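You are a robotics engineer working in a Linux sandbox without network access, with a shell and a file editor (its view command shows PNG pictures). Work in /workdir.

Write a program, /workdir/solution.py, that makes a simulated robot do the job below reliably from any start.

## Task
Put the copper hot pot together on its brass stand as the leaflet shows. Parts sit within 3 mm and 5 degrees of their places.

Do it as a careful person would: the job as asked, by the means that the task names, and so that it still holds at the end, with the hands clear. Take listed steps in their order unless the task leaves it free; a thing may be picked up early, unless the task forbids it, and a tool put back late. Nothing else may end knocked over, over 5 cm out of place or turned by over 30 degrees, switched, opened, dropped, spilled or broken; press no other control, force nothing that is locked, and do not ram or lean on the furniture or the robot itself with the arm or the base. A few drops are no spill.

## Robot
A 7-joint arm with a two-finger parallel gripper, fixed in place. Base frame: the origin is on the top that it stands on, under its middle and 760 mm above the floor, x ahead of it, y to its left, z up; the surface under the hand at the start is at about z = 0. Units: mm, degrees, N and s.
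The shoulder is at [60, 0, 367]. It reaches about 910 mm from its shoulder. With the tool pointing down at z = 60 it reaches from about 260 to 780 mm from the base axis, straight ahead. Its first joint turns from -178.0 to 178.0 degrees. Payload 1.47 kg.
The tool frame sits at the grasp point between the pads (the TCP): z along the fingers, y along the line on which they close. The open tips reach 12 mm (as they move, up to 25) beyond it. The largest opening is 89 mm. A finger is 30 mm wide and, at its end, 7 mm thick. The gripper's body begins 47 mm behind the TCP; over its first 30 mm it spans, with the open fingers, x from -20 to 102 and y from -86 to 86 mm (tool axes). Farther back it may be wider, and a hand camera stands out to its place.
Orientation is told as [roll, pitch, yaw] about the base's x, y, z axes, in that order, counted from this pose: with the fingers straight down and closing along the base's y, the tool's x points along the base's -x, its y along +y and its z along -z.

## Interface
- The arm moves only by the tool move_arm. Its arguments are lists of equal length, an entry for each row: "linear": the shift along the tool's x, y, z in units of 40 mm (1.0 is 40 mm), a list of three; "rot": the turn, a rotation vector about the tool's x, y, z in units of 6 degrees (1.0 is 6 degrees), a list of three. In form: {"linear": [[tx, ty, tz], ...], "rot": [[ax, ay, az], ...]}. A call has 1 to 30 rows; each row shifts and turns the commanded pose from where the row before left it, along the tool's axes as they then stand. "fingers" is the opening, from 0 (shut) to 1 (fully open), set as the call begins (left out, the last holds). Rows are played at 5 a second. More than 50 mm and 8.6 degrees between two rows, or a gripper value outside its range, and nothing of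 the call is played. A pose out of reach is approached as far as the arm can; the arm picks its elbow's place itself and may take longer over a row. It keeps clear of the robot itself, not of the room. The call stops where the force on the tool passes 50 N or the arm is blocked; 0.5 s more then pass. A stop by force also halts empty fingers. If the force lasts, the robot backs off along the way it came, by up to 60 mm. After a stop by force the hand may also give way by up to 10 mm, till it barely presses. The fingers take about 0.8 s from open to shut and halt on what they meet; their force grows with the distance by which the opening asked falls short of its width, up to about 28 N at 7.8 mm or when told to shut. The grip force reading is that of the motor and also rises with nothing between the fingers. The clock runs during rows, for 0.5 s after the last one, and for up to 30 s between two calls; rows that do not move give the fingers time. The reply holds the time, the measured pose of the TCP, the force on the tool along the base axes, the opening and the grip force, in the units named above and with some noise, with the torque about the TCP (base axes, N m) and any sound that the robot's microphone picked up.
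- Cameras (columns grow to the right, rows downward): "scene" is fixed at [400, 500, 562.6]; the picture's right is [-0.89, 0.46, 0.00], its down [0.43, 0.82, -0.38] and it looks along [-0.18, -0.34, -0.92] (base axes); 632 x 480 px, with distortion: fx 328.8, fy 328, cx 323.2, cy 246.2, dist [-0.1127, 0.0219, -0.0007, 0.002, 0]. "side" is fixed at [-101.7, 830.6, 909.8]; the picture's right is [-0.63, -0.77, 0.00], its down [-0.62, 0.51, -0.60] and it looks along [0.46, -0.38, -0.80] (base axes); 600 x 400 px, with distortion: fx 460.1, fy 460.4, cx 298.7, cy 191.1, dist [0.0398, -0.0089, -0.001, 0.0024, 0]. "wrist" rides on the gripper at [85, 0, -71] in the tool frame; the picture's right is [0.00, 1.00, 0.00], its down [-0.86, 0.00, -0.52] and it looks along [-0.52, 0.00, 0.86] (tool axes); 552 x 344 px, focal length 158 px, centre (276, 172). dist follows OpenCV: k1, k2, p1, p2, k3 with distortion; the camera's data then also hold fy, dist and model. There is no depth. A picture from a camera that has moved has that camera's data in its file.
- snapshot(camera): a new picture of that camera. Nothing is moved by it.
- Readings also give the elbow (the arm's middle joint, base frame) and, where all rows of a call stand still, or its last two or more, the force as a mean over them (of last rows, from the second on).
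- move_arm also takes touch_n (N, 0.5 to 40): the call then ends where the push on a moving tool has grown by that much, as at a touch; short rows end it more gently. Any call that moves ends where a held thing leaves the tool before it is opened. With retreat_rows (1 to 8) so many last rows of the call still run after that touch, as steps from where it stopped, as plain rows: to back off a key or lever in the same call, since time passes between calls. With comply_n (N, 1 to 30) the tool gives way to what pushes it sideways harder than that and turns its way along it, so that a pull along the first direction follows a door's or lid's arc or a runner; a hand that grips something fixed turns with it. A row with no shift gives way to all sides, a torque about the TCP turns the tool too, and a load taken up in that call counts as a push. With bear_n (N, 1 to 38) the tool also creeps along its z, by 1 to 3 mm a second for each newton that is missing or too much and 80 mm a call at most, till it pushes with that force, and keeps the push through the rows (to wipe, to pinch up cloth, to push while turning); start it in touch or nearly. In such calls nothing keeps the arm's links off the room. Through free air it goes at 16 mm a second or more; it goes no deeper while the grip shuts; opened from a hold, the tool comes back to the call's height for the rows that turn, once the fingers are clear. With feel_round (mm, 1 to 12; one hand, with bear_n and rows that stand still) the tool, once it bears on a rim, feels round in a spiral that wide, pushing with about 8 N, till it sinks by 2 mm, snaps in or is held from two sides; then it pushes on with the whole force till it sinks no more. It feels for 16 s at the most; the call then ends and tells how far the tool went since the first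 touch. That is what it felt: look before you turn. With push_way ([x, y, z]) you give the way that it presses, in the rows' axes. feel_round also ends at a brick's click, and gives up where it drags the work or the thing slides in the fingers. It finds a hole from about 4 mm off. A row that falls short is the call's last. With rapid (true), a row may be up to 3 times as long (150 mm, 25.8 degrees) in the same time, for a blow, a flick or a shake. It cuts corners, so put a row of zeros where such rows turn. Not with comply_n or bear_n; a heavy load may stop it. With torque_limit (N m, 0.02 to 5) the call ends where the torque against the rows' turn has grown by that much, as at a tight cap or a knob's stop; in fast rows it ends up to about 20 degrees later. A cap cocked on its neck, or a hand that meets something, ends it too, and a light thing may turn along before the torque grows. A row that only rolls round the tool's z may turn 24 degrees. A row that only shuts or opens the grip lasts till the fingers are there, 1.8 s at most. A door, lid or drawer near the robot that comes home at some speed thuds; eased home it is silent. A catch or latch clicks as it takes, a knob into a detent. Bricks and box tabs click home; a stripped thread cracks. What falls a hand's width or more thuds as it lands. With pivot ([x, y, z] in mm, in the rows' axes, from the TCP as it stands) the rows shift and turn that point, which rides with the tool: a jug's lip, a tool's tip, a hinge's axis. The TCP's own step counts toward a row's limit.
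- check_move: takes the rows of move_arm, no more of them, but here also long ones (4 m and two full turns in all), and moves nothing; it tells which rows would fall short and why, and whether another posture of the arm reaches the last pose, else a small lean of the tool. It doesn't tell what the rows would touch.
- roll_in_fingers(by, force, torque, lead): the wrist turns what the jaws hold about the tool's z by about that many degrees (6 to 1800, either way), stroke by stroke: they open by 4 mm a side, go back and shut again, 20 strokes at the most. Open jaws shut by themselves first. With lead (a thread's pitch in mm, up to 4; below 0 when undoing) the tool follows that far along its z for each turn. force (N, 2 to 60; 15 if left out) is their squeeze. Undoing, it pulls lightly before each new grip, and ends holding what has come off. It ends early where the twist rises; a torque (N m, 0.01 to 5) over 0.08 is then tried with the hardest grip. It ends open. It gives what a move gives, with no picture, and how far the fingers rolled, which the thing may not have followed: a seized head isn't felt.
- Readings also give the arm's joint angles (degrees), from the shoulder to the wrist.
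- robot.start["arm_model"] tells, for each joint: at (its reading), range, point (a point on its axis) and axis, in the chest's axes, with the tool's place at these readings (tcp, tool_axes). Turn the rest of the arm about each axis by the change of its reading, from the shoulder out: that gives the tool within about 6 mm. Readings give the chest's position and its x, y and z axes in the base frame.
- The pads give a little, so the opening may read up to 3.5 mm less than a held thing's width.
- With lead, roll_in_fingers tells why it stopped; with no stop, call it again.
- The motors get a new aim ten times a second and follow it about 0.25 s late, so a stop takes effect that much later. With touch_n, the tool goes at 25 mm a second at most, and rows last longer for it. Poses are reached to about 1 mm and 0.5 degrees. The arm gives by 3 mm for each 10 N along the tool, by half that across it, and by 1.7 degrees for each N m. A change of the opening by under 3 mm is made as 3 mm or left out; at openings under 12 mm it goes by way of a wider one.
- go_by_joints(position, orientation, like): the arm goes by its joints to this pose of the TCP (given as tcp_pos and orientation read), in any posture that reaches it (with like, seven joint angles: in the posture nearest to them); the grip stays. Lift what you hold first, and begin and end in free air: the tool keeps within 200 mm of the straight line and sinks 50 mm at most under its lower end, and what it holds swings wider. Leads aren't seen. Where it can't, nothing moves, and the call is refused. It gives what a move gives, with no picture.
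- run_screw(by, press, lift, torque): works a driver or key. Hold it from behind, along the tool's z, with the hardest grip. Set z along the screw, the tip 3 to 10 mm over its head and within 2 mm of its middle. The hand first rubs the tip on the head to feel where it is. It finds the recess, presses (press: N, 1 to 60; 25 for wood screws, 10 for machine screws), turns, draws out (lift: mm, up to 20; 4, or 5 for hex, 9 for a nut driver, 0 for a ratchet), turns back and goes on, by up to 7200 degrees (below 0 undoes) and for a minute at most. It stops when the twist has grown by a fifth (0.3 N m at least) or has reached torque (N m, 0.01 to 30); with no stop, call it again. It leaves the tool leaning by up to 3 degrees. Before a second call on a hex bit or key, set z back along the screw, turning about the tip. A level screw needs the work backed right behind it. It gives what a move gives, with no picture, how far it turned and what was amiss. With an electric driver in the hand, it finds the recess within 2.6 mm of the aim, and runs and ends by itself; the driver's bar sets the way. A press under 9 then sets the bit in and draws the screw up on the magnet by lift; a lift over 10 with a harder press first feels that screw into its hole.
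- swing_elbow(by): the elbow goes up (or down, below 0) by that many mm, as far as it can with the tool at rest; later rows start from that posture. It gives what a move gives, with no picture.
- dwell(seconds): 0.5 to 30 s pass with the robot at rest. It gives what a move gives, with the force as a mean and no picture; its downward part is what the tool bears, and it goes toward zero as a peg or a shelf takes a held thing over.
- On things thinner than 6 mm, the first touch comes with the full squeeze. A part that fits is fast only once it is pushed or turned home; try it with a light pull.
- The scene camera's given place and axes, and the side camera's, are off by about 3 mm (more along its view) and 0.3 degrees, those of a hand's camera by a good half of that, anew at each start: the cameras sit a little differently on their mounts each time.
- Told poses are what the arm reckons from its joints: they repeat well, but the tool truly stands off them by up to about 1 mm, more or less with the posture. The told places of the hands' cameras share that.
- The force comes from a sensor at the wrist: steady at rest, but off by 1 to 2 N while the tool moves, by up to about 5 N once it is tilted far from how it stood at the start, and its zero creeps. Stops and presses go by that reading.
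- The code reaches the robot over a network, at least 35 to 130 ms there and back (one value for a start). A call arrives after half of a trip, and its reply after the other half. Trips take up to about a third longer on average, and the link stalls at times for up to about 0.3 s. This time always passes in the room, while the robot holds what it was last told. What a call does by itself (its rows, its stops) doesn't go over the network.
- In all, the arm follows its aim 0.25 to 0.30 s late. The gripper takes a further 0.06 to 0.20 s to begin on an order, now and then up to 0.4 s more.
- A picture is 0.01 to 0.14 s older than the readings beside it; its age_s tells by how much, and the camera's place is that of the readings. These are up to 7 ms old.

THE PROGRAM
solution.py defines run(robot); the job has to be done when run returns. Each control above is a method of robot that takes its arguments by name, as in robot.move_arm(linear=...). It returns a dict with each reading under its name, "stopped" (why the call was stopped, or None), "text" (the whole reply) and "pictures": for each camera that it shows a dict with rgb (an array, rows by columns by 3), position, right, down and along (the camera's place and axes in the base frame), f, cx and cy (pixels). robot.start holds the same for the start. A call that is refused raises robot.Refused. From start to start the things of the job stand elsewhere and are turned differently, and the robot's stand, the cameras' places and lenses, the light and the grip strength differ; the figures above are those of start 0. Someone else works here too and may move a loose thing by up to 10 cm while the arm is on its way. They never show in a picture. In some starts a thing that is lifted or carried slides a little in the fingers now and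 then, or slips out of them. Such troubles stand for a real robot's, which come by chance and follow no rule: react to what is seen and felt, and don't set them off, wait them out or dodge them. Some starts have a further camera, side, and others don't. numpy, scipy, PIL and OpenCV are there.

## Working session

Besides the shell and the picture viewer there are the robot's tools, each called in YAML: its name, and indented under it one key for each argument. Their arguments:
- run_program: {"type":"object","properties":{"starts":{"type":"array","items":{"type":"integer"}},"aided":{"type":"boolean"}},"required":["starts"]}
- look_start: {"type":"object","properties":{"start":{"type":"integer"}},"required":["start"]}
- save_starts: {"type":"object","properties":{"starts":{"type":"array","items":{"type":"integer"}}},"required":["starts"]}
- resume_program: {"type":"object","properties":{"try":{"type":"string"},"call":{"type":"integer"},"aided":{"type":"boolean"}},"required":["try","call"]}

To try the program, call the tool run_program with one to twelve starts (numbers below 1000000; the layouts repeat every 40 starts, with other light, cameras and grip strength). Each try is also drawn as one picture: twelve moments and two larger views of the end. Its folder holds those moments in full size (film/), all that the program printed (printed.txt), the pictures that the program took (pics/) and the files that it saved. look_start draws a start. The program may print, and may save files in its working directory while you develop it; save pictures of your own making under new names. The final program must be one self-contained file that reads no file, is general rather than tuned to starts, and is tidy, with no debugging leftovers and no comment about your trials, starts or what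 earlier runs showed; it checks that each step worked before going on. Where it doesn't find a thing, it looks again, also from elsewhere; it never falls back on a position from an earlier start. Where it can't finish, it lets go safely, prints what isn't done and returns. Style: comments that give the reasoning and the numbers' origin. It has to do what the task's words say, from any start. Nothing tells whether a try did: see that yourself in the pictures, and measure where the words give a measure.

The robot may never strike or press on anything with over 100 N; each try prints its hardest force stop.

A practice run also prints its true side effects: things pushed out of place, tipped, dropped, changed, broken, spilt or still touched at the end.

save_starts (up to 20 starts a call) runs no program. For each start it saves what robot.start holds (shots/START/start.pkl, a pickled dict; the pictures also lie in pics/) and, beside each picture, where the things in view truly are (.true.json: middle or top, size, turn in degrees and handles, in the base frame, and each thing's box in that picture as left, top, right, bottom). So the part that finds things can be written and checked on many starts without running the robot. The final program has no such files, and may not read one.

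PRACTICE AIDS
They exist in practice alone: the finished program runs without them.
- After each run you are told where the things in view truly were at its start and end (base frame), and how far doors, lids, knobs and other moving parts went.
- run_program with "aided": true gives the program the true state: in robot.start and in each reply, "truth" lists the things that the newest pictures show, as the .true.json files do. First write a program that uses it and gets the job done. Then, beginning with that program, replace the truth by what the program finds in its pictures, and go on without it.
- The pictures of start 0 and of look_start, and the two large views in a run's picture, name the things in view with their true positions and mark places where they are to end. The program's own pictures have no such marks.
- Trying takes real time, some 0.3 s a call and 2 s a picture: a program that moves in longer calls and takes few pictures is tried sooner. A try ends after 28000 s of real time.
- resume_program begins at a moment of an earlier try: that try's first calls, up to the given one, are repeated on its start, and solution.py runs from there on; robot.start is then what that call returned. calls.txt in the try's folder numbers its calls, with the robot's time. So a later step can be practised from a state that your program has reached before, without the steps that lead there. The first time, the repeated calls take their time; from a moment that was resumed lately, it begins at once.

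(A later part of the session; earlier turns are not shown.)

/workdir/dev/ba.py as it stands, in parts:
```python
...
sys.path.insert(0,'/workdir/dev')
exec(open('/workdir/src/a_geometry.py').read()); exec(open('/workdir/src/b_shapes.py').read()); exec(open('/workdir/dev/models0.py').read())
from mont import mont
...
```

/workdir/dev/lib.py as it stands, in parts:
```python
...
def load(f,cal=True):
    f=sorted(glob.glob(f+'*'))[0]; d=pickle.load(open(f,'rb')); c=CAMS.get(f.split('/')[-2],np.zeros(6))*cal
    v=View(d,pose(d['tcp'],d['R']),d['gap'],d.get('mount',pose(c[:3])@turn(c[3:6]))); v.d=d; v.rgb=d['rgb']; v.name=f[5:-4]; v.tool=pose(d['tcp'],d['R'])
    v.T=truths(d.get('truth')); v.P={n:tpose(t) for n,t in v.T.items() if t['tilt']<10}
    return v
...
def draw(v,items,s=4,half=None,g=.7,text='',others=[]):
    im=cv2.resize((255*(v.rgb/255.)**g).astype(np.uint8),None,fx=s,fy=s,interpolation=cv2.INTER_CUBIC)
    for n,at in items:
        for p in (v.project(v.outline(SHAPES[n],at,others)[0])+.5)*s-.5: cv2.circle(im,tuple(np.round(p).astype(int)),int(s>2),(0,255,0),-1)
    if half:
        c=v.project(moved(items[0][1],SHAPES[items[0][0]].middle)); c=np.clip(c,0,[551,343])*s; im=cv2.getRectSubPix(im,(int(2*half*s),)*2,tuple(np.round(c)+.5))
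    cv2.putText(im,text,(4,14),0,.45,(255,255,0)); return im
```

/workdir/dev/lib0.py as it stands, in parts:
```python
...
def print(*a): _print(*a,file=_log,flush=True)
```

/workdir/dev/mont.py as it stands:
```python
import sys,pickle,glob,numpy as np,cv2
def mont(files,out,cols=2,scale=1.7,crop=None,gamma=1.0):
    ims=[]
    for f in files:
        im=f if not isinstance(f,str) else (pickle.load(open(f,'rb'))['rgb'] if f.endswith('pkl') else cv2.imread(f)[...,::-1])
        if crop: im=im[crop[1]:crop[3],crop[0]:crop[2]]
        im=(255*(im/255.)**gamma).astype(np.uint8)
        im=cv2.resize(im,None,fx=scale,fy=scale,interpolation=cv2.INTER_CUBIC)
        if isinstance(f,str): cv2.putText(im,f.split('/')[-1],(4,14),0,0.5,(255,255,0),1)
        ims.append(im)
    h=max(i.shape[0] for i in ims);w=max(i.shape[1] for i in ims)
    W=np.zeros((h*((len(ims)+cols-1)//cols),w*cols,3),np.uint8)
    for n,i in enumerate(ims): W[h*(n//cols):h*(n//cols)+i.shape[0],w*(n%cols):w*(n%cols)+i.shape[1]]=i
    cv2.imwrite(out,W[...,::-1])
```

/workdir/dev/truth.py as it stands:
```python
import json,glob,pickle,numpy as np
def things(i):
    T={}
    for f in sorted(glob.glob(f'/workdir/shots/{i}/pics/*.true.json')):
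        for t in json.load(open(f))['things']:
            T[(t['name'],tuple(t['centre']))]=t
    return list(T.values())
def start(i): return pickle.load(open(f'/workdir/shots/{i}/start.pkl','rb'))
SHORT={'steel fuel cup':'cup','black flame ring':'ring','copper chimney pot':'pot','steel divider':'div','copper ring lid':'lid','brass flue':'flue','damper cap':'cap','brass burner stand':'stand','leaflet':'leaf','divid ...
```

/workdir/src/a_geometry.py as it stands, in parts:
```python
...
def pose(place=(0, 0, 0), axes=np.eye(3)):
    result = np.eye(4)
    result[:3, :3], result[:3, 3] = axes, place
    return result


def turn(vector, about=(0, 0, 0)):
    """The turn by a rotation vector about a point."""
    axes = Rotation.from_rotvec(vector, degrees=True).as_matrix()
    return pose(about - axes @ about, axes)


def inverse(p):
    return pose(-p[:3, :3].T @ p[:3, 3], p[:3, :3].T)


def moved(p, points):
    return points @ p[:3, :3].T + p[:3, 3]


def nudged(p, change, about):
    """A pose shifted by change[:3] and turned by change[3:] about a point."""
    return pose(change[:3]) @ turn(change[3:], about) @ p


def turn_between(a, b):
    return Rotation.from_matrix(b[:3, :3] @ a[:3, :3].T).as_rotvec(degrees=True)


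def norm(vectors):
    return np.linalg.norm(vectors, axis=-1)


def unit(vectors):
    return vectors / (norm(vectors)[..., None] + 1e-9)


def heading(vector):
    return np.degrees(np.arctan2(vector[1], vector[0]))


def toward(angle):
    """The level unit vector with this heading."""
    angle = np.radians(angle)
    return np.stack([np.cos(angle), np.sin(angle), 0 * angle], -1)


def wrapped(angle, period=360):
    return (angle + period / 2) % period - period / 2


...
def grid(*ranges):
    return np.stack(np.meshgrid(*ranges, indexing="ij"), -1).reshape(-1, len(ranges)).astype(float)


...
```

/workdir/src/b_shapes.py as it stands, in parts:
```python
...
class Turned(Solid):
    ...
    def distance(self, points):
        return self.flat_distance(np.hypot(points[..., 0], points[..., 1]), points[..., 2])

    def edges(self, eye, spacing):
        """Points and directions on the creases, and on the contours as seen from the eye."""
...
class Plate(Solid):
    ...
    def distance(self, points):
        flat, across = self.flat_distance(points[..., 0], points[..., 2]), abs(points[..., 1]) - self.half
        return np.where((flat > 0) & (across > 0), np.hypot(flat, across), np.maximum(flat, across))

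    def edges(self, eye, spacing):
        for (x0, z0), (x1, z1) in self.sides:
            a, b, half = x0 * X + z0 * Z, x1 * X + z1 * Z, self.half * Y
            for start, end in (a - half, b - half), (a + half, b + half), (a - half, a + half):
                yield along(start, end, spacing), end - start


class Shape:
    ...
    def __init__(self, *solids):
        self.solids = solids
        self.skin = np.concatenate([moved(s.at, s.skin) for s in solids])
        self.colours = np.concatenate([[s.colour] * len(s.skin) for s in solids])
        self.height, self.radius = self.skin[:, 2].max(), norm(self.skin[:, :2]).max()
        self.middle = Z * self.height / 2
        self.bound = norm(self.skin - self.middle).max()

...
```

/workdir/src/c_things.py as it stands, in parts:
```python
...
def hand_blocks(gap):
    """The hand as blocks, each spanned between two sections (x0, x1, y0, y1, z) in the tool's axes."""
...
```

```bash
cd /workdir; grep -rhoi "stopped in row[^\"]\{0,330\}" runs/*/log.txt runs/*/printed.txt runs/*/calls.txt | sed 's/row [0-9]*//' | cut -c1-260 | awk '{k=substr($0,1,60); if(length($0)>L[k]){L[k]=length($0);S[k]=$0}} END{for(k in S)print S[k]}'; grep -rhi "check\|fall short" runs/*/log.txt runs/*/printed.txt | cut -c1-400 | head -8; grep "^go\|dwell" runs/010_start24/log.txt | cut -c1-110 | sed -n 5,50p
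```

```text
stopped in : the arm was blocked (forearm on something outside); the commanded pose is now the measured one [-14.9, 85.8, 89.3, 115.8, -88.1, 87.9, -175.9] [-0.6, 0.2, -0.2] 88.8 0.0 [] 28.1
stopped in : the held thing left the tool; the commanded pose is now the measured one [-27.2, -25.2, -1.9, 146.9, -0.9, 58.1, 0.6] [0.0, 0.3, 0.2] 0.0 17.4 [] 141.1
stopped in : the force on the tool changed by as much as was asked; the commanded pose now lies on the row's line, as far along as the tool got [-57.6, 53.9, -1.6, 77.3, 1.7, 49.0, -0.9] [0.4, -0.1, -5.1] 44.8 24.5 [] 210.3
go [ 454. -246.  130.] err [0.  0.5 0. ] [ 0.1   0.2  -0.02] [0.6, -0.4, -0.1] 88.9 17.2  
go [ 454. -246.  130.] err [0.1 0.2 0.5] [-0.04 -0.2  -0.12] [0.3, 0.0, 0.0] 88.9 23.5  
go [ 454. -246.  130.] err [0.2 0.  0.3] [0.   0.   0.18] [0.3, 0.3, 0.2] 88.9 27.6  
go [ 454. -246.   85.] err [ 0.2 -0.2  0.7] [0.   0.   0.18] [0.5, 0.1, -0.1] 88.9 29.8  
dwell [ 0.2 -0.2  0.6]
dwell [ 0.2 -0.2  0.6]
dwell [ 0.2 -0.2  0.6]
go [ 454.3 -245.7   85. ] err [-0.1 -0.5  0.6] [0.   0.   0.18] [0.5, 0.2, -0.1] 88.9 34.2  
go [ 454.6 -245.4   85. ] err [-0.1  0.3  0.2] [0.   0.   0.18] [0.2, 0.4, 0.0] 88.9 35.2  
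go [ 454.9 -245.1   85. ] err [-0.4 -0.   0.2] [0.   0.   0.18] [0.2, 0.4, -0.1] 88.9 36.3  
go [ 455.2 -244.8   85. ] err [-0.7 -0.4  0.2] [0.   0.   0.18] [0.4, 0.3, 0.0] 88.9 37.3  
go [ 455.5 -244.5   85. ] err [0.1 0.3 0.1] [0.   0.   0.18] [0.4, 0.3, -0.1] 88.9 38.4  
go [ 455.8 -244.2   85. ] err [-0.2 -0.   0.2] [0.   0.   0.18] [0.5, 0.4, -0.1] 88.9 39.4  
go [ 454. -246.  200.] err [-0.5  0.4  0.2] [0.   0.   0.18] [0.7, -0.1, 0.0] 88.9 41.3  
go [ 590. -294.  100.] err [0.  0.  0.2] [0.17 0.1  0.02] [0.5, 0.1, 0.4] 88.9 45.8  
go [ 590. -294.   90.] err [-0.1  0.1  0. ] [ 0.22 -0.01  0.22] [0.5, 0.1, -0.2] 88.9 48.9  
go [ 590. -294.   60.] err [ 0.2  0.  -0.4] [ 0.22 -0.01  0.22] [0.3, 0.3, 0.4] 64.0 50.3  
go [ 590.  -294.    37.4] err [ 0.2  0.1 -0.1] [ 0.22 -0.01  0.22] [0.5, 0.0, -0.2] 64.0 52.1  
go [ 590.  -294.    62.4] err [-0.2  0.1  0. ] [ 0.18 -0.1   0.22] [0.8, 0.1, -0.8] 43.3 55.7  
go [ 590.  -294.   122.4] err [-0.4  0.  -0.3] [ 0.22 -0.01  0.22] [0.8, 0.0, -0.9] 43.3 57.2  
go [ 454.  -246.   122.4] err [ 0.2 -0.3 -0.3] [0.11 0.17 0.18] [0.6, 0.4, -0.4] 43.3 59.2  
go [ 454.  -246.   122.4] err [-0.4  0.3  0.3] [0.11 0.17 0.18] [0.6, 0.2, -0.7] 43.3 61.2  
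go [ 454.  -246.    61.4] err [0.3 0.1 0.2] [0.11 0.17 0.18] [0.4, 0.4, -0.2] 43.3 63.5  
go [ 454.  -246.    33.4] err [ 0.2  0.1 12.4] [0.11 0.17 0.28] [0.5, 0.8, 0.7] 43.3 65.8 stopped in row 8: th
go [ 454.2 -245.9  105.8] err [-0.6  0.1  0. ] [0.05 0.08 0.18] [0.2, -0.1, -0.2] 57.7 68.6  
go [ 454.2 -245.9  188. ] err [-0.3 -0.3 -0.2] [0.05 0.08 0.28] [0.3, 0.0, 0.4] 88.5 71.5  
go [ 284. -255.  100.] err [-0.3 -0.1 -0.7] [ 0.08  0.12 -0.2 ] [0.9, 0.0, -0.1] 88.5 76.0  
go [ 284. -255.   90.] err [0.  0.  0.2] [0.08 0.07 0.  ] [0.2, 0.2, -0.1] 88.5 79.2  
go [ 284. -255.   50.] err [-0.3  0.1  0.3] [0.15 0.13 0.  ] [0.8, 0.4, 0.4] 71.8 80.6  
go [ 284.  -255.    25.2] err [-0.4  0.4  0.3] [0.15 0.13 0.1 ] [0.4, 0.5, 0.4] 71.8 82.5  
go [ 284.  -255.    50.2] err [ 0.  0. -0.] [0.08 0.07 0.1 ] [0.7, 0.4, -0.7] 51.1 86.1  
go [ 284.  -255.   110.2] err [-0.2  0.1 -0.1] [0.08 0.07 0.1 ] [0.2, 0.0, -0.2] 51.1 87.6  
go [ 454.  -246.   110.2] err [ 0.3  0.4 -0.1] [ 0.14  0.03 -0.22] [0.2, 0.6, -0.4] 51.1 89.8  
go [ 454.  -246.   110.2] err [0.5 0.5 0.4] [-0.17  0.11 -0.02] [0.6, 0.1, -0.2] 51.1 91.9  
go [ 454.  -246.    71.2] err [0.  0.3 0.2] [-0.17  0.11 -0.02] [0.1, -0.1, -0.2] 51.1 93.7  
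go [ 454.  -246.    43.2] err [ 0.1  0.1 12.3] [-0.17  0.11 -0.02] [0.6, 0.0, 0.5] 51.1 95.9 stopped in row 8:
go [ 454.1 -245.9  115.5] err [ 0.   0.1 -0.2] [-0.17  0.11 -0.02] [0.7, 0.4, -0.4] 66.3 98.9  
go [ 454.1 -245.9  188. ] err [-0.1  0.2  0.5] [-0.17  0.11 -0.02] [0.7, 0.4, 0.2] 88.9 101.7  
go [ 417. -481.  162.] err [0.1 0.2 0. ] [0.23 0.16 0.2 ] [0.3, 0.1, 0.4] 88.9 107.2  
go [ 417. -481.  152.] err [-0.1 -0.4  0. ] [ 0.13 -0.06  0.1 ] [0.6, 0.6, -0.1] 88.9 110.4  
go [ 417. -481.  142.] err [ 0.4  0.3 -0.2] [ 0.22 -0.03  0.1 ] [0.6, 0.2, 0.1] 69.8 111.5  
go [ 417.  -481.    83.3] err [ 0.1  0.3 -0.3] [ 0.22 -0.03  0.1 ] [0.3, -0.2, 0.2] 69.8 114.8  
go [ 417.  -481.   108.3] err [-0.4  0.2 -0.7] [ 0.13 -0.06  0.1 ] [0.1, 0.0, -5.1] 45.6 118.4  
go [ 417.  -481.   168.3] err [ 0.1 -0.1  0.2] [ 0.13 -0.06  0.1 ] [0.8, 0.1, -5.1] 45.6 119.9  
go [ 454.  -246.   168.3] err [ 0.  -0.1  0.1] [0.29 0.12 0.06] [0.5, 0.0, -5.0] 45.6 122.8  
go [ 454.  -246.   168.3] err [0.3 0.2 0.3] [0.11 0.09 0.1 ] [0.6, 0.1, -4.9] 45.6 127.3  
```

```bash
cd /workdir; cat > src/e_arm.py <<'E'
# ------------------------------------------------------------------ moving

class Setback(Exception):
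    """A step didn't work; the text says what was seen or felt."""


def hand(azimuth, lean=0):
    """The tool's axes with the camera's side toward the azimuth, and the fingers leaning that way."""
    return turn(azimuth * Z) @ turn(-lean * Y) @ turn(180 * X)


def between(a, b, step, turn_step):
    """Poses on the straight way from a (left out) to b."""
    change = np.r_[b[:3, 3] - a[:3, 3], turn_between(a, b)]
    count = int(max(norm(change[:3]) / step, norm(change[3:]) / turn_step)) + 1
    return [nudged(a, change * (i + 1) / count, a[:3, 3]) for i in range(count)]


class Arm:
    """Moves the tool through poses in the base frame, and knows what the joints allow."""

    def __init__(self, robot):
        self.robot, self.reading = robot, robot.start
        self.aim = self.tool  # rows count from the commanded pose, so that is tracked here
        model, chest = robot.start["arm_model"], np.array(robot.start["chest position"])
        self.zero, self.axes, self.pivots = np.array(model["at"]), np.array(model["axis"]), model["point"] + chest
        self.end = pose(model["tcp"] + chest, np.transpose(model["tool_axes"]))
        self.foot = self.pivots[0] * (1, 1, 0)
        self.limits = np.array(model["range"]) + (12, -12)
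        self.limits[3] = 42, 175  # the elbow: short of stretched, where it whips round

    @property
    def tool(self):
        axes = Rotation.from_euler("xyz", self.reading["orientation"], degrees=True).as_matrix()
        return pose(self.reading["tcp_pos"], axes * (-1, 1, -1))

    @property
    def gap(self):
        return self.reading["finger_gap"]

    def azimuth(self, place):
        return heading(place - self.foot)

    def links(self, angles):
        """For rows of joint angles: the tool's poses, and each joint's point and axis."""
        frames, points, axes = np.tile(np.eye(4), (len(angles), 1, 1)), [], []
        for pivot, axis, change in zip(self.pivots, self.axes, (angles - self.zero).T):
            points.append(frames[:, :3, :3] @ pivot + frames[:, :3, 3])
            axes.append(frames[:, :3, :3] @ axis)
            frames[:, :3, :3] = frames[:, :3, :3] @ Rotation.from_rotvec(np.outer(change, axis), degrees=True).as_matrix()
            frames[:, :3, 3] = points[-1] - frames[:, :3, :3] @ pivot
        return frames @ self.end, np.stack(points, 1), np.stack(axes, 1)

    def postures(self, tools):
        """Joint angles with the elbow up for each tool pose, and whether they reach it."""
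        tools = np.array(tools)
        first = self.azimuth((tools[:, :3, 3]).T.T) if False else heading((tools[:, :3, 3] - self.foot).T)
        angles = np.tile([0.0, 20, 0, 110, 0, 45, 0], (len(tools), 1))
        angles[:, 0], angles[:, 6] = first, wrapped(first - 90 - heading(tools[:, :3, 1].T))
        for _ in range(30):
            now, points, axes = self.links(angles)
            twist = Rotation.from_matrix(tools[:, :3, :3] @ now[:, :3, :3].transpose(0, 2, 1)).as_rotvec()
            error = np.c_[tools[:, :3, 3] - now[:, :3, 3], 200 * twist]
            effect = np.dstack([np.cross(axes, now[:, None, :3, 3] - points), 200 * axes])
            effect[:, 2] = 0  # the third joint would swing the elbow sideways
            step = np.linalg.solve(effect @ effect.transpose(0, 2, 1) + 20 * np.eye(7), effect @ error[..., None])[..., 0]
            angles += np.degrees(step / np.maximum(1, abs(step).max(1, keepdims=True) / 0.3))
            if norm(error).max() < 0.5:
                break
        return angles, (norm(error) < 0.5) & ((angles > self.limits[:, 0]) & (angles < self.limits[:, 1])).all(1)

    def underside(self, angles):
        """For rows of joint angles, points under the forearm and the wrist, taken as 60 mm in radius."""
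        joints = self.links(angles)[1]
        middles = np.concatenate([np.linspace(joints[:, 3], joints[:, 4], 6, axis=1), joints[:, 6:]], 1)
        ball = grid(*[np.linspace(-1, 1, 5)] * 3)
        ball = 60 * unit(ball[(abs(ball).max(1) == 1) & (ball[:, 2] <= 0)])
        return (middles[:, :, None] + ball).reshape(len(angles), -1, 3)

    def play(self, poses, **options):
        """Runs through the poses, one a row. Tells whether a touch ended it; any other stop is a Setback."""
        poses = [self.aim, *poses, poses[-1]]
        for start in range(0, len(poses) - 1, 30):
            some = poses[start:start + 31]
            steps = [inverse(a) @ b for a, b in zip(some, some[1:])]
            self.reading = self.robot.move_arm(linear=[(s[:3, 3] / 40).tolist() for s in steps],
                                               rot=[(turn_between(pose(), s) / 6).tolist() for s in steps], **options)
            stopped, self.aim = self.reading["stopped"], some[-1]
            if stopped and "as was asked" in stopped:  # the aim now lies on the rows' line
                line = np.array([p for a, b in zip(some, some[1:]) for p in between(a, b, 0.2, 1)])
                self.aim = line[norm(line[:, :3, 3] - self.tool[:3, 3]).argmin()]
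                return True
            if stopped:
                self.aim = self.tool
                raise Setback(stopped.split(": ", 1)[-1].split(";")[0])
        if norm(self.tool[:3, 3] - self.aim[:3, 3]) > 8:
            raise Setback("the arm fell short of its aim")
        return False

    def go(self, goal, step=25, turn_step=8, **options):
        return self.play(between(self.aim, goal, step, turn_step), **options)

    def shift(self, by, step=25, **options):
        return self.go(pose(by) @ self.aim, step, **options)

    def fingers(self, gap):
        self.play([self.aim], fingers=min(gap / OPEN, 1))

    def swing_to(self, goal):
        """Goes by the joints, which also brings the elbow up. Only for use high above everything."""
        orientation = Rotation.from_matrix(goal[:3, :3] * (-1, 1, -1)).as_euler("xyz", degrees=True)
        self.reading = self.robot.go_by_joints(position=goal[:3, 3].tolist(), orientation=orientation.tolist(),
                                               like=self.postures([goal])[0][0].tolist())
        self.aim = self.tool if self.reading["stopped"] else goal
        self.play([self.aim])


E
sed -i 's/first = self.azimuth((tools\[:, :3, 3\]).T.T) if False else /first = /' src/e_arm.py
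cat > dev/e7.py <<'E'
import pickle
def run(robot):
    a=Arm(robot); n=[0]
    def snap(name,cam='wrist'):
        r=robot.snapshot(camera=cam); d=dict(r['pictures'][cam]); d.update(tcp=a.tool[:3,3],R=a.tool[:3,:3],truth=r.get('truth'),gap=a.gap)
        pickle.dump(d,open(f'v_{n[0]:03d}_{name}.pkl','wb')); n[0]+=1
    a.shift(Z*max(0,380-a.aim[2,3]))
    for az in sorted((-50,-10,30,70),reverse=bool(a.azimuth(a.aim[:3,3])>10)):
        a.swing_to(pose(a.foot+460*toward(az)+380*Z)@hand(az,15)); snap('survey')
    snap('scene','scene')
E
cat src/*.py dev/e7.py > solution.py
```

```text
(no output)
```

run_program:
  starts: [1,2,4,7,8,11,12,14]
  aided: true

```text
start 1: the program ran to its end; ended at 17 s after 14 calls; force stops 0; side effects: none; picture: runs/013_start1/film.png
truly, at the start (base frame, mm): steel fuel cup middle [601.0, -106.0, 15.0], turned 38.0 degrees; black flame ring middle [712.0, 56.0, 10.0], turned -97.0 degrees; copper chimney pot middle [796.0, -154.0, 56.0], turned -128.0 degrees; steel divider middle [563.0, 248.0, 27.0], turned -73.0 degrees; steel divider middle [517.0, 234.0, 27.0], turned 107.0 degrees; copper ring lid middle [311.0, 202.0, 19.0], turned 154.0 degrees; brass flue middle [600.0, 160.0, 33.0], turned -116.0 degrees; damper cap middle [433.0, 414.0, 15.0], turned -163.0 degrees; brass burner stand middle [530.0, 41.0, 29.0], turned 130.0 degrees; leaflet middle [385.0, -239.0, 133.0], turned 138.0 degrees; divider rack middle [540.0, 241.0, 9.0], turned 107.0 degrees
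truly, at the end (base frame, mm): steel fuel cup middle [601.0, -106.0, 15.0], turned 38.0 degrees; black flame ring middle [712.0, 56.0, 10.0], turned -97.0 degrees; copper chimney pot middle [796.0, -154.0, 56.0], turned -128.0 degrees; steel divider middle [563.0, 248.0, 27.0], turned -73.0 degrees; steel divider middle [517.0, 234.0, 27.0], turned 107.0 degrees; copper ring lid middle [311.0, 202.0, 19.0], turned 154.0 degrees; brass flue middle [600.0, 160.0, 33.0], turned -116.0 degrees; damper cap middle [433.0, 414.0, 15.0], turned -163.0 degrees

start 2: the program ran to its end; ended at 19 s after 14 calls; force stops 0; side effects: none; picture: runs/013_start2/film.png
truly, at the start (base frame, mm): steel fuel cup middle [439.0, -570.0, 15.0], turned 93.0 degrees; black flame ring middle [399.0, -443.0, 10.0], turned 36.0 degrees; copper chimney pot middle [260.0, -587.0, 56.0], turned 85.0 degrees; steel divider middle [470.0, -177.0, 27.0], turned -109.0 degrees; steel divider middle [424.0, -161.0, 27.0], turned 71.0 degrees; copper ring lid middle [256.0, -89.0, 19.0], turned -97.0 degrees; brass flue middle [436.0, -273.0, 33.0], turned -162.0 degrees; damper cap middle [486.0, -31.0, 15.0], turned 116.0 degrees; divider rack middle [447.0, -169.0, 9.0], turned 71.0 degrees; brass burner stand middle [304.0, -296.0, 29.0], turned 85.0 degrees
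truly, at the end (base frame, mm): steel fuel cup middle [439.0, -570.0, 15.0], turned 93.0 degrees; black flame ring middle [399.0, -443.0, 10.0], turned 36.0 degrees; copper chimney pot middle [260.0, -587.0, 56.0], turned 85.0 degrees; steel divider middle [470.0, -177.0, 27.0], turned -109.0 degrees; steel divider middle [424.0, -161.0, 27.0], turned 71.0 degrees; copper ring lid middle [256.0, -89.0, 19.0], turned -97.0 degrees; brass flue middle [436.0, -273.0, 33.0], turned -162.0 degrees; damper cap middle [486.0, -31.0, 15.0], turned 116.0 degrees

start 4: the program ran to its end; ended at 18 s after 14 calls; force stops 0; side effects: none; picture: runs/013_start4/film.png
truly, at the start (base frame, mm): steel fuel cup middle [373.0, 643.0, 15.0], turned -68.0 degrees; black flame ring middle [545.0, 638.0, 10.0], turned 74.0 degrees; copper chimney pot middle [603.0, 433.0, 56.0], turned -175.0 degrees; steel divider middle [215.0, 680.0, 27.0], turned 10.0 degrees; steel divider middle [224.0, 632.0, 27.0], turned -170.0 degrees; copper ring lid middle [29.0, 413.0, 19.0], turned -155.0 degrees; brass flue middle [74.0, 595.0, 33.0], turned -148.0 degrees; damper cap middle [247.0, 361.0, 15.0], turned 107.0 degrees; leaflet middle [424.0, 177.0, 133.0], turned -171.0 degrees; brass burner stand middle [346.0, 504.0, 29.0], turned 175.0 degrees
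truly, at the end (base frame, mm): steel fuel cup middle [373.0, 643.0, 15.0], turned -68.0 degrees; black flame ring middle [545.0, 638.0, 10.0], turned 74.0 degrees; copper chimney pot middle [603.0, 433.0, 56.0], turned -175.0 degrees; steel divider middle [215.0, 680.0, 27.0], turned 10.0 degrees; steel divider middle [224.0, 632.0, 27.0], turned -170.0 degrees; copper ring lid middle [29.0, 413.0, 19.0], turned -155.0 degrees; brass flue middle [74.0, 595.0, 33.0], turned -148.0 degrees; damper cap middle [247.0, 361.0, 15.0], turned 107.0 degrees

start 7: the program ran to its end; ended at 17 s after 14 calls; force stops 0; side effects: none; picture: runs/013_start7/film.png
truly, at the start (base frame, mm): steel fuel cup middle [430.0, 555.0, 15.0], turned -104.0 degrees; black flame ring middle [572.0, 514.0, 10.0], turned -159.0 degrees; copper chimney pot middle [543.0, 339.0, 56.0], turned 174.0 degrees; steel divider middle [228.0, 563.0, 27.0], turned 4.0 degrees; steel divider middle [231.0, 515.0, 27.0], turned -176.0 degrees; copper ring lid middle [83.0, 354.0, 19.0], turned 47.0 degrees; brass flue middle [94.0, 567.0, 33.0], turned -110.0 degrees; damper cap middle [6.0, 552.0, 15.0], turned -153.0 degrees; leaflet middle [492.0, 42.0, 133.0], turned 179.0 degrees; brass burner stand middle [346.0, 404.0, 29.0], turned 175.0 degrees
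truly, at the end (base frame, mm): steel fuel cup middle [430.0, 555.0, 15.0], turned -104.0 degrees; black flame ring middle [572.0, 514.0, 10.0], turned -159.0 degrees; copper chimney pot middle [543.0, 339.0, 56.0], turned 174.0 degrees; steel divider middle [228.0, 563.0, 27.0], turned 4.0 degrees; steel divider middle [231.0, 515.0, 27.0], turned -176.0 degrees; copper ring lid middle [83.0, 354.0, 19.0], turned 47.0 degrees; brass flue middle [94.0, 567.0, 33.0], turned -110.0 degrees; damper cap middle [6.0, 552.0, 15.0], turned -153.0 degrees

start 8: the program ran to its end; ended at 17 s after 14 calls; force stops 0; side effects: none; picture: runs/013_start8/film.png
truly, at the start (base frame, mm): steel fuel cup middle [577.0, -641.0, 15.0], turned 121.0 degrees; black flame ring middle [602.0, -338.0, 10.0], turned -111.0 degrees; copper chimney pot middle [403.0, -583.0, 56.0], turned -112.0 degrees; steel divider middle [618.0, -226.0, 27.0], turned -90.0 degrees; steel divider middle [570.0, -226.0, 27.0], turned 90.0 degrees; copper ring lid middle [408.0, -151.0, 19.0], turned 10.0 degrees; brass flue middle [584.0, -120.0, 33.0], turned -160.0 degrees; damper cap middle [552.0, 6.0, 15.0], turned -146.0 degrees; brass burner stand middle [454.0, -346.0, 29.0], turned 85.0 degrees; divider rack middle [594.0, -226.0, 9.0], turned 90.0 degrees; leaflet middle [54.0, -473.0, 133.0], turned 74.0 degrees
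truly, at the end (base frame, mm): steel fuel cup middle [577.0, -641.0, 15.0], turned 121.0 degrees; black flame ring middle [602.0, -338.0, 10.0], turned -111.0 degrees; copper chimney pot middle [403.0, -583.0, 56.0], turned -112.0 degrees; steel divider middle [618.0, -226.0, 27.0], turned -90.0 degrees; steel divider middle [570.0, -226.0, 27.0], turned 90.0 degrees; copper ring lid middle [408.0, -151.0, 19.0], turned 10.0 degrees; brass flue middle [584.0, -120.0, 33.0], turned -160.0 degrees; damper cap middle [552.0, 6.0, 15.0], turned -146.0 degrees

start 11: the program ran to its end; ended at 18 s after 14 calls; force stops 0; side effects: none; picture: runs/013_start11/film.png
truly, at the start (base frame, mm): steel fuel cup middle [457.0, -435.0, 15.0], turned 108.0 degrees; black flame ring middle [491.0, -560.0, 10.0], turned 102.0 degrees; copper chimney pot middle [297.0, -553.0, 56.0], turned -92.0 degrees; steel divider middle [464.0, -142.0, 27.0], turned -96.0 degrees; steel divider middle [417.0, -137.0, 27.0], turned 84.0 degrees; copper ring lid middle [347.0, 47.0, 19.0], turned 81.0 degrees; brass flue middle [499.0, 47.0, 33.0], turned -59.0 degrees; damper cap middle [305.0, -113.0, 15.0], turned -91.0 degrees; leaflet middle [11.0, -407.0, 133.0], turned 71.0 degrees; brass burner stand middle [354.0, -296.0, 29.0], turned 85.0 degrees; divider rack middle [440.0, -140.0, 9.0], turned 84.0 degrees
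truly, at the end (base frame, mm): steel fuel cup middle [457.0, -435.0, 15.0], turned 108.0 degrees; black flame ring middle [491.0, -560.0, 10.0], turned 102.0 degrees; copper chimney pot middle [297.0, -553.0, 56.0], turned -92.0 degrees; steel divider middle [464.0, -142.0, 27.0], turned -96.0 degrees; steel divider middle [417.0, -137.0, 27.0], turned 84.0 degrees; copper ring lid middle [347.0, 47.0, 19.0], turned 81.0 degrees; brass flue middle [499.0, 47.0, 33.0], turned -59.0 degrees; damper cap middle [305.0, -113.0, 15.0], turned -91.0 degrees

start 12: the program ran to its end; ended at 17 s after 14 calls; force stops 0; side effects: none; picture: runs/013_start12/film.png
truly, at the start (base frame, mm): steel fuel cup middle [680.0, 228.0, 15.0], turned 61.0 degrees; black flame ring middle [746.0, 152.0, 10.0], turned 58.0 degrees; copper chimney pot middle [749.0, -109.0, 56.0], turned 93.0 degrees; steel divider middle [579.0, 272.0, 27.0], turned -62.0 degrees; steel divider middle [537.0, 249.0, 27.0], turned 118.0 degrees; copper ring lid middle [331.0, 290.0, 19.0], turned 126.0 degrees; brass flue middle [494.0, 358.0, 33.0], turned 23.0 degrees; damper cap middle [411.0, 461.0, 15.0], turned 104.0 degrees; divider rack middle [558.0, 260.0, 9.0], turned 118.0 degrees
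truly, at the end (base frame, mm): steel fuel cup middle [680.0, 228.0, 15.0], turned 61.0 degrees; black flame ring middle [746.0, 152.0, 10.0], turned 58.0 degrees; copper chimney pot middle [749.0, -109.0, 56.0], turned 93.0 degrees; steel divider middle [579.0, 272.0, 27.0], turned -62.0 degrees; steel divider middle [537.0, 249.0, 27.0], turned 118.0 degrees; copper ring lid middle [331.0, 290.0, 19.0], turned 126.0 degrees; brass flue middle [494.0, 358.0, 33.0], turned 23.0 degrees; damper cap middle [411.0, 461.0, 15.0], turned 104.0 degrees; leaflet middle [406.0, -222.0, 133.0], turned 146.0 degrees

start 14: the program ran to its end; ended at 18 s after 14 calls; force stops 0; side effects: none; picture: runs/013_start14/film.png
truly, at the start (base frame, mm): steel fuel cup middle [519.0, -516.0, 15.0], turned 157.0 degrees; black flame ring middle [211.0, -391.0, 10.0], turned -5.0 degrees; copper chimney pot middle [333.0, -620.0, 56.0], turned -158.0 degrees; steel divider middle [470.0, -135.0, 27.0], turned -113.0 degrees; steel divider middle [426.0, -117.0, 27.0], turned 67.0 degrees; copper ring lid middle [270.0, -107.0, 19.0], turned -158.0 degrees; brass flue middle [550.0, -293.0, 33.0], turned 108.0 degrees; damper cap middle [462.0, 35.0, 15.0], turned 11.0 degrees; divider rack middle [448.0, -126.0, 9.0], turned 67.0 degrees; brass burner stand middle [404.0, -346.0, 29.0], turned 85.0 degrees
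truly, at the end (base frame, mm): steel fuel cup middle [519.0, -516.0, 15.0], turned 157.0 degrees; black flame ring middle [211.0, -391.0, 10.0], turned -5.0 degrees; copper chimney pot middle [333.0, -620.0, 56.0], turned -158.0 degrees; steel divider middle [470.0, -135.0, 27.0], turned -113.0 degrees; steel divider middle [426.0, -117.0, 27.0], turned 67.0 degrees; copper ring lid middle [270.0, -107.0, 19.0], turned -158.0 degrees; brass flue middle [550.0, -293.0, 33.0], turned 108.0 degrees; damper cap middle [462.0, 35.0, 15.0], turned 11.0 degrees
```

```bash
cd /workdir; cat > src/d_vision.py <<'E'
# ------------------------------------------------------------------ seeing
# A thing is found by its colour, and then placed exactly by laying the edges of its shape
# on those of the picture. `others` is always a list of (shape, pose) that may hide it.

COLOURS = ["brass", "copper", "pink", "wood", "black", "paper", "steel"]


def ramp(value, zero, one):
    return np.clip((value - zero) / (one - zero), 0, 1)


def likeness(rgb):
    """How much each pixel looks like each of the COLOURS, by ratios that shade doesn't change.

    The bounds lie between the clusters that the materials form under all the lights.
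    """
    red, green, blue = cv2.split(np.log(cv2.GaussianBlur(rgb, (0, 0), 1) + 12))
    a, b, bright = red - green, green - blue, red - np.median(red)
    # Black iron has nearly the table's hue, so it is told by being less green than the table round it.
    table = cv2.resize(ndimage.median_filter(np.where(b > -0.05, -0.35, a)[::6, ::6], 15), a.shape[::-1])
    return np.dstack([
        ramp(b - a, 0.1, 0.25) * ramp(b, -0.1, 0.05),
        ramp(a - b, 0, 0.08) * ramp(a, 0.03, 0.18) * ramp(b, -0.15, -0.03),
        ramp(a, 0.05, 0.2) * ramp(b, -0.05, -0.15),
        ramp(abs(b - a - 0.06), 0.2, 0.1) * ramp(b, -0.05, 0.03) * ramp(a, 0.3, 0.23),
        ramp(a - table, 0.03, 0.12) * ramp(b, 0.1, 0) * ramp(a, 0.3, 0.15) * ramp(bright, 0.6, 0.3),
        ramp(a, -0.25, -0.15) * ramp(a, 0.15, 0.08) * ramp(b, 0.1, 0.03) * ramp(bright, 0.3, 0.6),
        np.ones_like(a)])  # steel mirrors any colour


class View:
    """A picture made ready for matching. One of the hand's camera comes with the tool's pose and gap."""

    def __init__(self, picture, tool=None, gap=None, mount=pose()):
        self.told = pose(picture["position"], np.transpose([picture[k] for k in ("right", "down", "along")]))
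        self.focal = np.array([picture["f"], picture.get("fy", picture["f"])])
        self.centre, self.lens = np.array([picture["cx"], picture["cy"]]) - 0.5, picture.get("dist")
        self.remount(mount)
        rgb = np.asarray(picture["rgb"], np.float32)
        self.colours = likeness(rgb)
        opposed = np.float32([[0.33, 0.34, 0.33], [0.7, 0, -0.7], [0.5, -1, 0.5]])
        self.image = np.log(cv2.GaussianBlur(rgb, (0, 0), 0.6) + 40) @ opposed.T
        # Each pixel's edge direction as a doubled angle: of length 1 on a clear edge and 0 in the grain.
        down, right = np.gradient(self.image, axis=(0, 1))
        xx, xy, yy = (cv2.GaussianBlur(p.sum(2), (0, 0), 0.8) for p in (right * right, right * down, down * down))
        self.slant = np.dstack([xx - yy, 2 * xy]) / (xx + yy + 3 * np.median(xx + yy))[..., None]
        self.broad_slant = cv2.GaussianBlur(self.slant, (0, 0), 1.5)
        hidden = np.ones(rgb.shape[:2], np.uint8)
        hidden[1:-1, 1:-1] = 0
        if tool is not None:
            hidden[int(self.centre[1] + 0.72 * self.focal[1]):] = 1  # the gripper's body
            for block in hand_blocks(gap)[0]:
                corners = moved(tool, np.array([(x, y, s[4]) for s in block for x in s[:2] for y in s[2:4]]))
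                cv2.fillConvexPoly(hidden, cv2.convexHull(self.project(corners).round().astype(np.int32)), 1)
        self.open = cv2.dilate(hidden, np.ones((5, 5))) == 0

    def remount(self, mount):
        self.camera = self.told @ mount
        self.eye = self.camera[:3, 3]

    def project(self, points):
        seen = (points - self.eye) @ self.camera[:3, :3]
        flat = seen[..., :2] / np.maximum(seen[..., 2:], 1)
        if self.lens is not None:
            k1, k2, p1, p2, k3 = self.lens
            square = np.minimum((flat ** 2).sum(-1, keepdims=True), 2.5)  # the model folds back beyond the picture
            flat = (flat * (1 + square * (k1 + square * (k2 + square * k3)))
                    + 2 * flat * np.clip(flat @ (p2, p1), -0.1, 0.1)[..., None] + square * (p2, p1))
        return flat * self.focal + self.centre

    def read(self, layer, points):
        pixels = np.clip(self.project(points) + 0.5, 0, np.array(layer.shape[1::-1]) - 1).astype(int)
        return layer[pixels[..., 1], pixels[..., 0]]

    def clear(self, points, things):
        """Which points have a line of sight to the camera past these things."""
        clear, ahead = np.ones(len(points), bool), unit(self.eye - points)
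        for shape, at in things:
            middle = moved(at, shape.middle) - points
            close = clear & (norm(np.cross(ahead, middle)) < shape.bound)
            steps = np.arange(-shape.bound, shape.bound, 2) + (ahead * middle).sum(1)[close, None]
            rays = points[close, None] + ahead[close, None] * np.maximum(steps, 1.5)[..., None]
            clear[close] = shape.distance(at, rays, 1).min(1) > -0.5
        return clear

    def outline(self, shape, at, others):
        """The edge points that show, their normals in the picture, and their share of an open view."""
        pixel = norm(moved(at, shape.middle) - self.eye) / self.focal[0]
        points, directions = shape.edges(at, self.eye, max(min(2 * pixel, 4), shape.bound / 20))
        keep = self.clear(points, [(shape, at)])
        count = keep.sum()
        keep &= self.read(self.open, points)
        keep[keep] = self.clear(points[keep], others)
        points = points[keep]
        normals = unit(self.project(points + 0.1 * directions[keep]) - self.project(points))[:, ::-1] * (1, -1)
        return points, normals, len(points) / (count + 1)

    def agreement(self, slant, points, normals):
        """1 where the picture has an edge with this normal at each point, 0 for chance."""
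        doubled = np.stack([normals[:, 0] ** 2 - normals[:, 1] ** 2, 2 * normals[:, 0] * normals[:, 1]], 1)
        return (self.read(slant, points) * doubled).sum((-1, -2)) / (len(normals) + 1)

    def nearest_edges(self, points, normals, reach):
        """For each point the best edge within reach along its normal, to a part of a pixel, and its weight."""
        pixels, steps = self.project(points), np.arange(-reach - 1, reach + 1.1, 0.25)
        lines = (pixels[:, None] + normals[:, None] * steps[:, None]).astype(np.float32)
        values = cv2.remap(self.image, lines, None, cv2.INTER_CUBIC, borderMode=cv2.BORDER_REPLICATE)
        slope, steps = norm(values[:, 4:] - values[:, :-4]), steps[3:-3]
        before, here, after = slope[:, :-2], slope[:, 1:-1], slope[:, 2:]
        merit = (here > before) * (here >= after) * here * np.exp(-(steps / reach) ** 2)
        best = np.arange(len(points)), merit.argmax(1)
        before, here, after = before[best], here[best], after[best]
        offset = steps[best[1]] + 0.125 * np.clip((before - after) / (before - 2 * here + after - 1e-9), -1, 1)
        return pixels + normals * offset[:, None], (merit[best] > 0) * here ** 2 / (here ** 2 + 0.06 ** 2)

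    def unexplained(self, things):
        """The colours that these things don't account for; nothing of the leaflet's drawings counts."""
        layers = self.colours * self.open[..., None]
        for shape, at in things:
            for solid in shape.solids:
                points = moved(at @ solid.at, solid.skin[::5])
                points = points[(points - self.eye) @ self.camera[:3, 2] > 20]
                if len(points):
                    hull = cv2.convexHull(self.project(points).round().astype(np.int32))
                    covered = cv2.dilate(cv2.fillConvexPoly(np.zeros(self.open.shape, np.uint8), hull, 1), None) > 0
                    layers[covered, slice(None) if solid.colour == "paper" else COLOURS.index(solid.colour)] = 0
        return layers


def quality(shape, at, views, others):
    """How well the pictures show this thing at this pose: 0.5 to 0.9 where it is so."""
    total = weight = 0
    skin, colours = moved(at, shape.skin[shape.sample]), [COLOURS.index(c) for c in shape.colours[shape.sample]]
    for view in views:
        points, normals, share = view.outline(shape, at, others)
        seen = view.read(view.open, skin) & view.clear(skin, [(shape, at)] + others)
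        if share > 0.2 and seen.any():
            colour = view.read(view.colours, skin)[np.arange(len(skin)), colours][seen].mean()
            total += share * view.agreement(view.slant, points, normals) * ramp(colour, 0, 0.6)
            weight += share
    return total / max(weight, 0.5)


def align(sightings, y, reaches):
    """Lays outlines on the pictures' edges, which it seeks within each of the reaches in turn.

    sightings(y) lists (view, shape, pose, others) for the unknowns y. These are counted in their
    own expected spread, so that what the pictures don't tell goes to zero.
    """
    for reach in reaches:
        marks = []
        for index, (view, shape, at, others) in enumerate(sightings(y)):
            points, normals, _ = view.outline(shape, at, others)
            if len(points):
                marks.append((index, moved(inverse(at), points), normals, *view.nearest_edges(points, normals, reach)))
        if not marks:
            break

        def misfit(y):
            now = sightings(y)
            return np.concatenate([((now[i][0].project(moved(now[i][2], own)) - found) * normals).sum(1)
                                   for i, own, normals, found, _ in marks])

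        errors, change, ones = misfit(y), 0 * y, np.eye(len(y))
        slopes = np.array([(misfit(y + 0.01 * step) - errors) / 0.01 for step in ones])
        for trust in np.geomspace(reach, reach / 4, 5):  # far-off edges count for less and less
            weights = np.concatenate([m[4] for m in marks]) / (1 + ((errors + change @ slopes) / trust) ** 2)
            change = -np.linalg.solve(slopes * weights @ slopes.T + ones, slopes @ (weights * errors) + y)
        y = y + change
    return y


def fit(shape, at, views, others, slack, axes=np.eye(3), trials=600):
    """The pose near `at` that suits the pictures best; slack is how far it may shift and turn in these axes."""
    spread, y = np.kron(np.eye(2), axes) * slack, np.zeros(6)

    def placed(y):
        return nudged(at, spread @ y, moved(at, shape.middle))

    for scale in 1, 0.3:
        steps = scale * np.r_[[0 * y], np.random.default_rng(0).uniform(-1, 1, (trials, 6))]
        shifts, turns = np.split(steps @ spread.T, 2, axis=1)
        turns = Rotation.from_rotvec(-turns, degrees=True).as_matrix()
        middle, merit = moved(placed(y), shape.middle), -0.003 * norm(steps)
        for view in views:
            points, normals, share = view.outline(shape, placed(y), others)
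            some = slice(None, None, len(points) // 120 + 1)
            points = (points[some] - middle) @ turns + middle + shifts[:, None]
            merit += share * view.agreement(view.broad_slant if scale == 1 else view.slant, points, normals[some])
        y = y + steps[merit.argmax()]
    return placed(align(lambda y: [(view, shape, placed(y), others) for view in views], y, (3, 2, 1.5)))


def face(shape, at, views):
    """Turns the pot or the lid about its axis till its handles or knobs lie on brass."""
    brass = shape.skin[shape.colours == "brass"]
    choices = [at @ turn(angle * Z) for angle in range(-90, 90, 2)]
    points = np.array([moved(choice, brass) for choice in choices])
    return choices[sum(view.read(view.colours[..., 0], points).sum(1) for view in views).argmax()]


def guesses(shape, stances, places, views, others, count):
    """The likeliest poses by colour, out of each of the stances shifted to each of the places."""
    skin, colours = shape.skin[shape.sample], shape.colours[shape.sample]
    colour = next(solid.colour for solid in shape.solids if solid.colour != "steel")
    skin = skin[colours == colour][:50]
    layers = [view.unexplained(others)[..., COLOURS.index(colour)] for view in views]
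    middles = places + moved(stances[0], skin.mean(0))
    places = places[sum(view.read(cv2.blur(layer, (15, 15)), middles) > 0.15 for view, layer in zip(views, layers)) > 0]
    if not len(places):
        return []
    points = places[:, None, None] + np.array([moved(stance, skin) for stance in stances])
    merit = sum(view.read(layer, points).mean(-1) for view, layer in zip(views, layers))
    alike = np.array([[norm(turn_between(a, b)) < 40 for a in stances] for b in stances])
    best = []
    while len(best) < count and merit.max() > 0.2:
        i, j = np.unravel_index(merit.argmax(), merit.shape)
        best.append(pose(places[i]) @ stances[j])
        merit[np.ix_(norm(places - places[i]) < 0.6 * shape.bound, alike[j])] = 0
    return best


E
python - <<'E'
s=open('src/b_shapes.py').read()
s=s.replace("""        self.height, self.radius""","""        self.sample = np.random.default_rng(0).permutation(len(self.skin))[:300]
        self.height, self.radius""")
open('src/b_shapes.py','w').write(s)
s=open('dev/lib.py').read()
s=s.replace("v=View(d,pose(d['tcp'],d['R']),d['gap'],d.get('mount',pose(c[:3])@turn(c[3:6])));","v=View(d) if 'dist' in d else View(d,pose(d['tcp'],d['R']),d['gap'],d.get('mount',pose(c[:3])@turn(c[3:6])));")
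open('dev/lib.py','w').write(s)
E
cat > dev/t2.py <<'E'
from lib import *
import truth
ims=[]
for r in sorted(glob.glob('runs/013_*')):
    vs=[load(f,0) for f in sorted(glob.glob(r+'/v_*.pkl'))]; T={}
    for v in vs: T.update(v.P)
    K={'pedestal':pose()}; out=[]; t=time.time()
    for n in 'leaflet stand pot lid rack cup flue cap ring'.split():
        sh=SHAPES[n]; o=[(SHAPES[m],p) for m,p in K.items()]; pitch=sh.bound/8
        places=grid(np.arange(-200,1000,pitch),np.arange(-900,900,pitch),[0])
        st=[turn(a*Z) for a in {'leaflet':range(0,360,10),'rack':range(0,180,15)}.get(n,[0])]
        R=[]
        for g in guesses(sh,st,places,vs,o,4):
            if n in('pot','lid'): g=face(sh,fit(sh,g,vs,o,(pitch,pitch,0,0,0,0),trials=100),vs)
            p=fit(sh,g,vs,o,(pitch+3,pitch+3,0,0,0,8),trials=200); R.append((quality(sh,p,vs,o),p))
        R.sort(key=lambda a:-a[0]); K[n]=R[0][1]
        wrong=[q for q,p in R if norm((p-T[n])[:3,3])>12 or n=='rack' and abs(wrapped(turn_between(p,T[n])[2],180))>10]
        out.append(f"{n} {norm((K[n]-T[n])[:3,3]):.0f}"+(f"/{wrapped(turn_between(K[n],T[n])[2],180):.0f}" if n in('leaflet','pot','lid','rack') else '')+f" q{R[0][0]:.2f}({max(wrong+[0]):.2f})")
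    print(r[9:],' '.join(out),round(time.time()-t))
    ims+=[draw(v,K.items(),1) for v in vs[:4]]
mont(ims[:16],'/tmp/m.png',4,.9)
E
python dev/t2.py
```

```text
start1 leaflet 36/-0 q0.36(0.36) stand 1 q0.78(0.26) pot 2/-1 q0.65(0.04) lid 1/-0 q0.65(0.09) rack 0/-1 q0.64(0.43) cup 1 q0.74(0.00) flue 1 q0.78(0.12) cap 1 q0.70(0.00) ring 1 q0.60(0.00) 10Traceback (most recent call last):
  File "/workdir/dev/t2.py", line 17, in <module>
    wrong=[q for q,p in R if norm((p-T[n])[:3,3])>12 or n=='rack' and abs(wrapped(turn_between(p,T[n])[2],180))>10]
                                     ~^^^
KeyError: 'leaflet'
```

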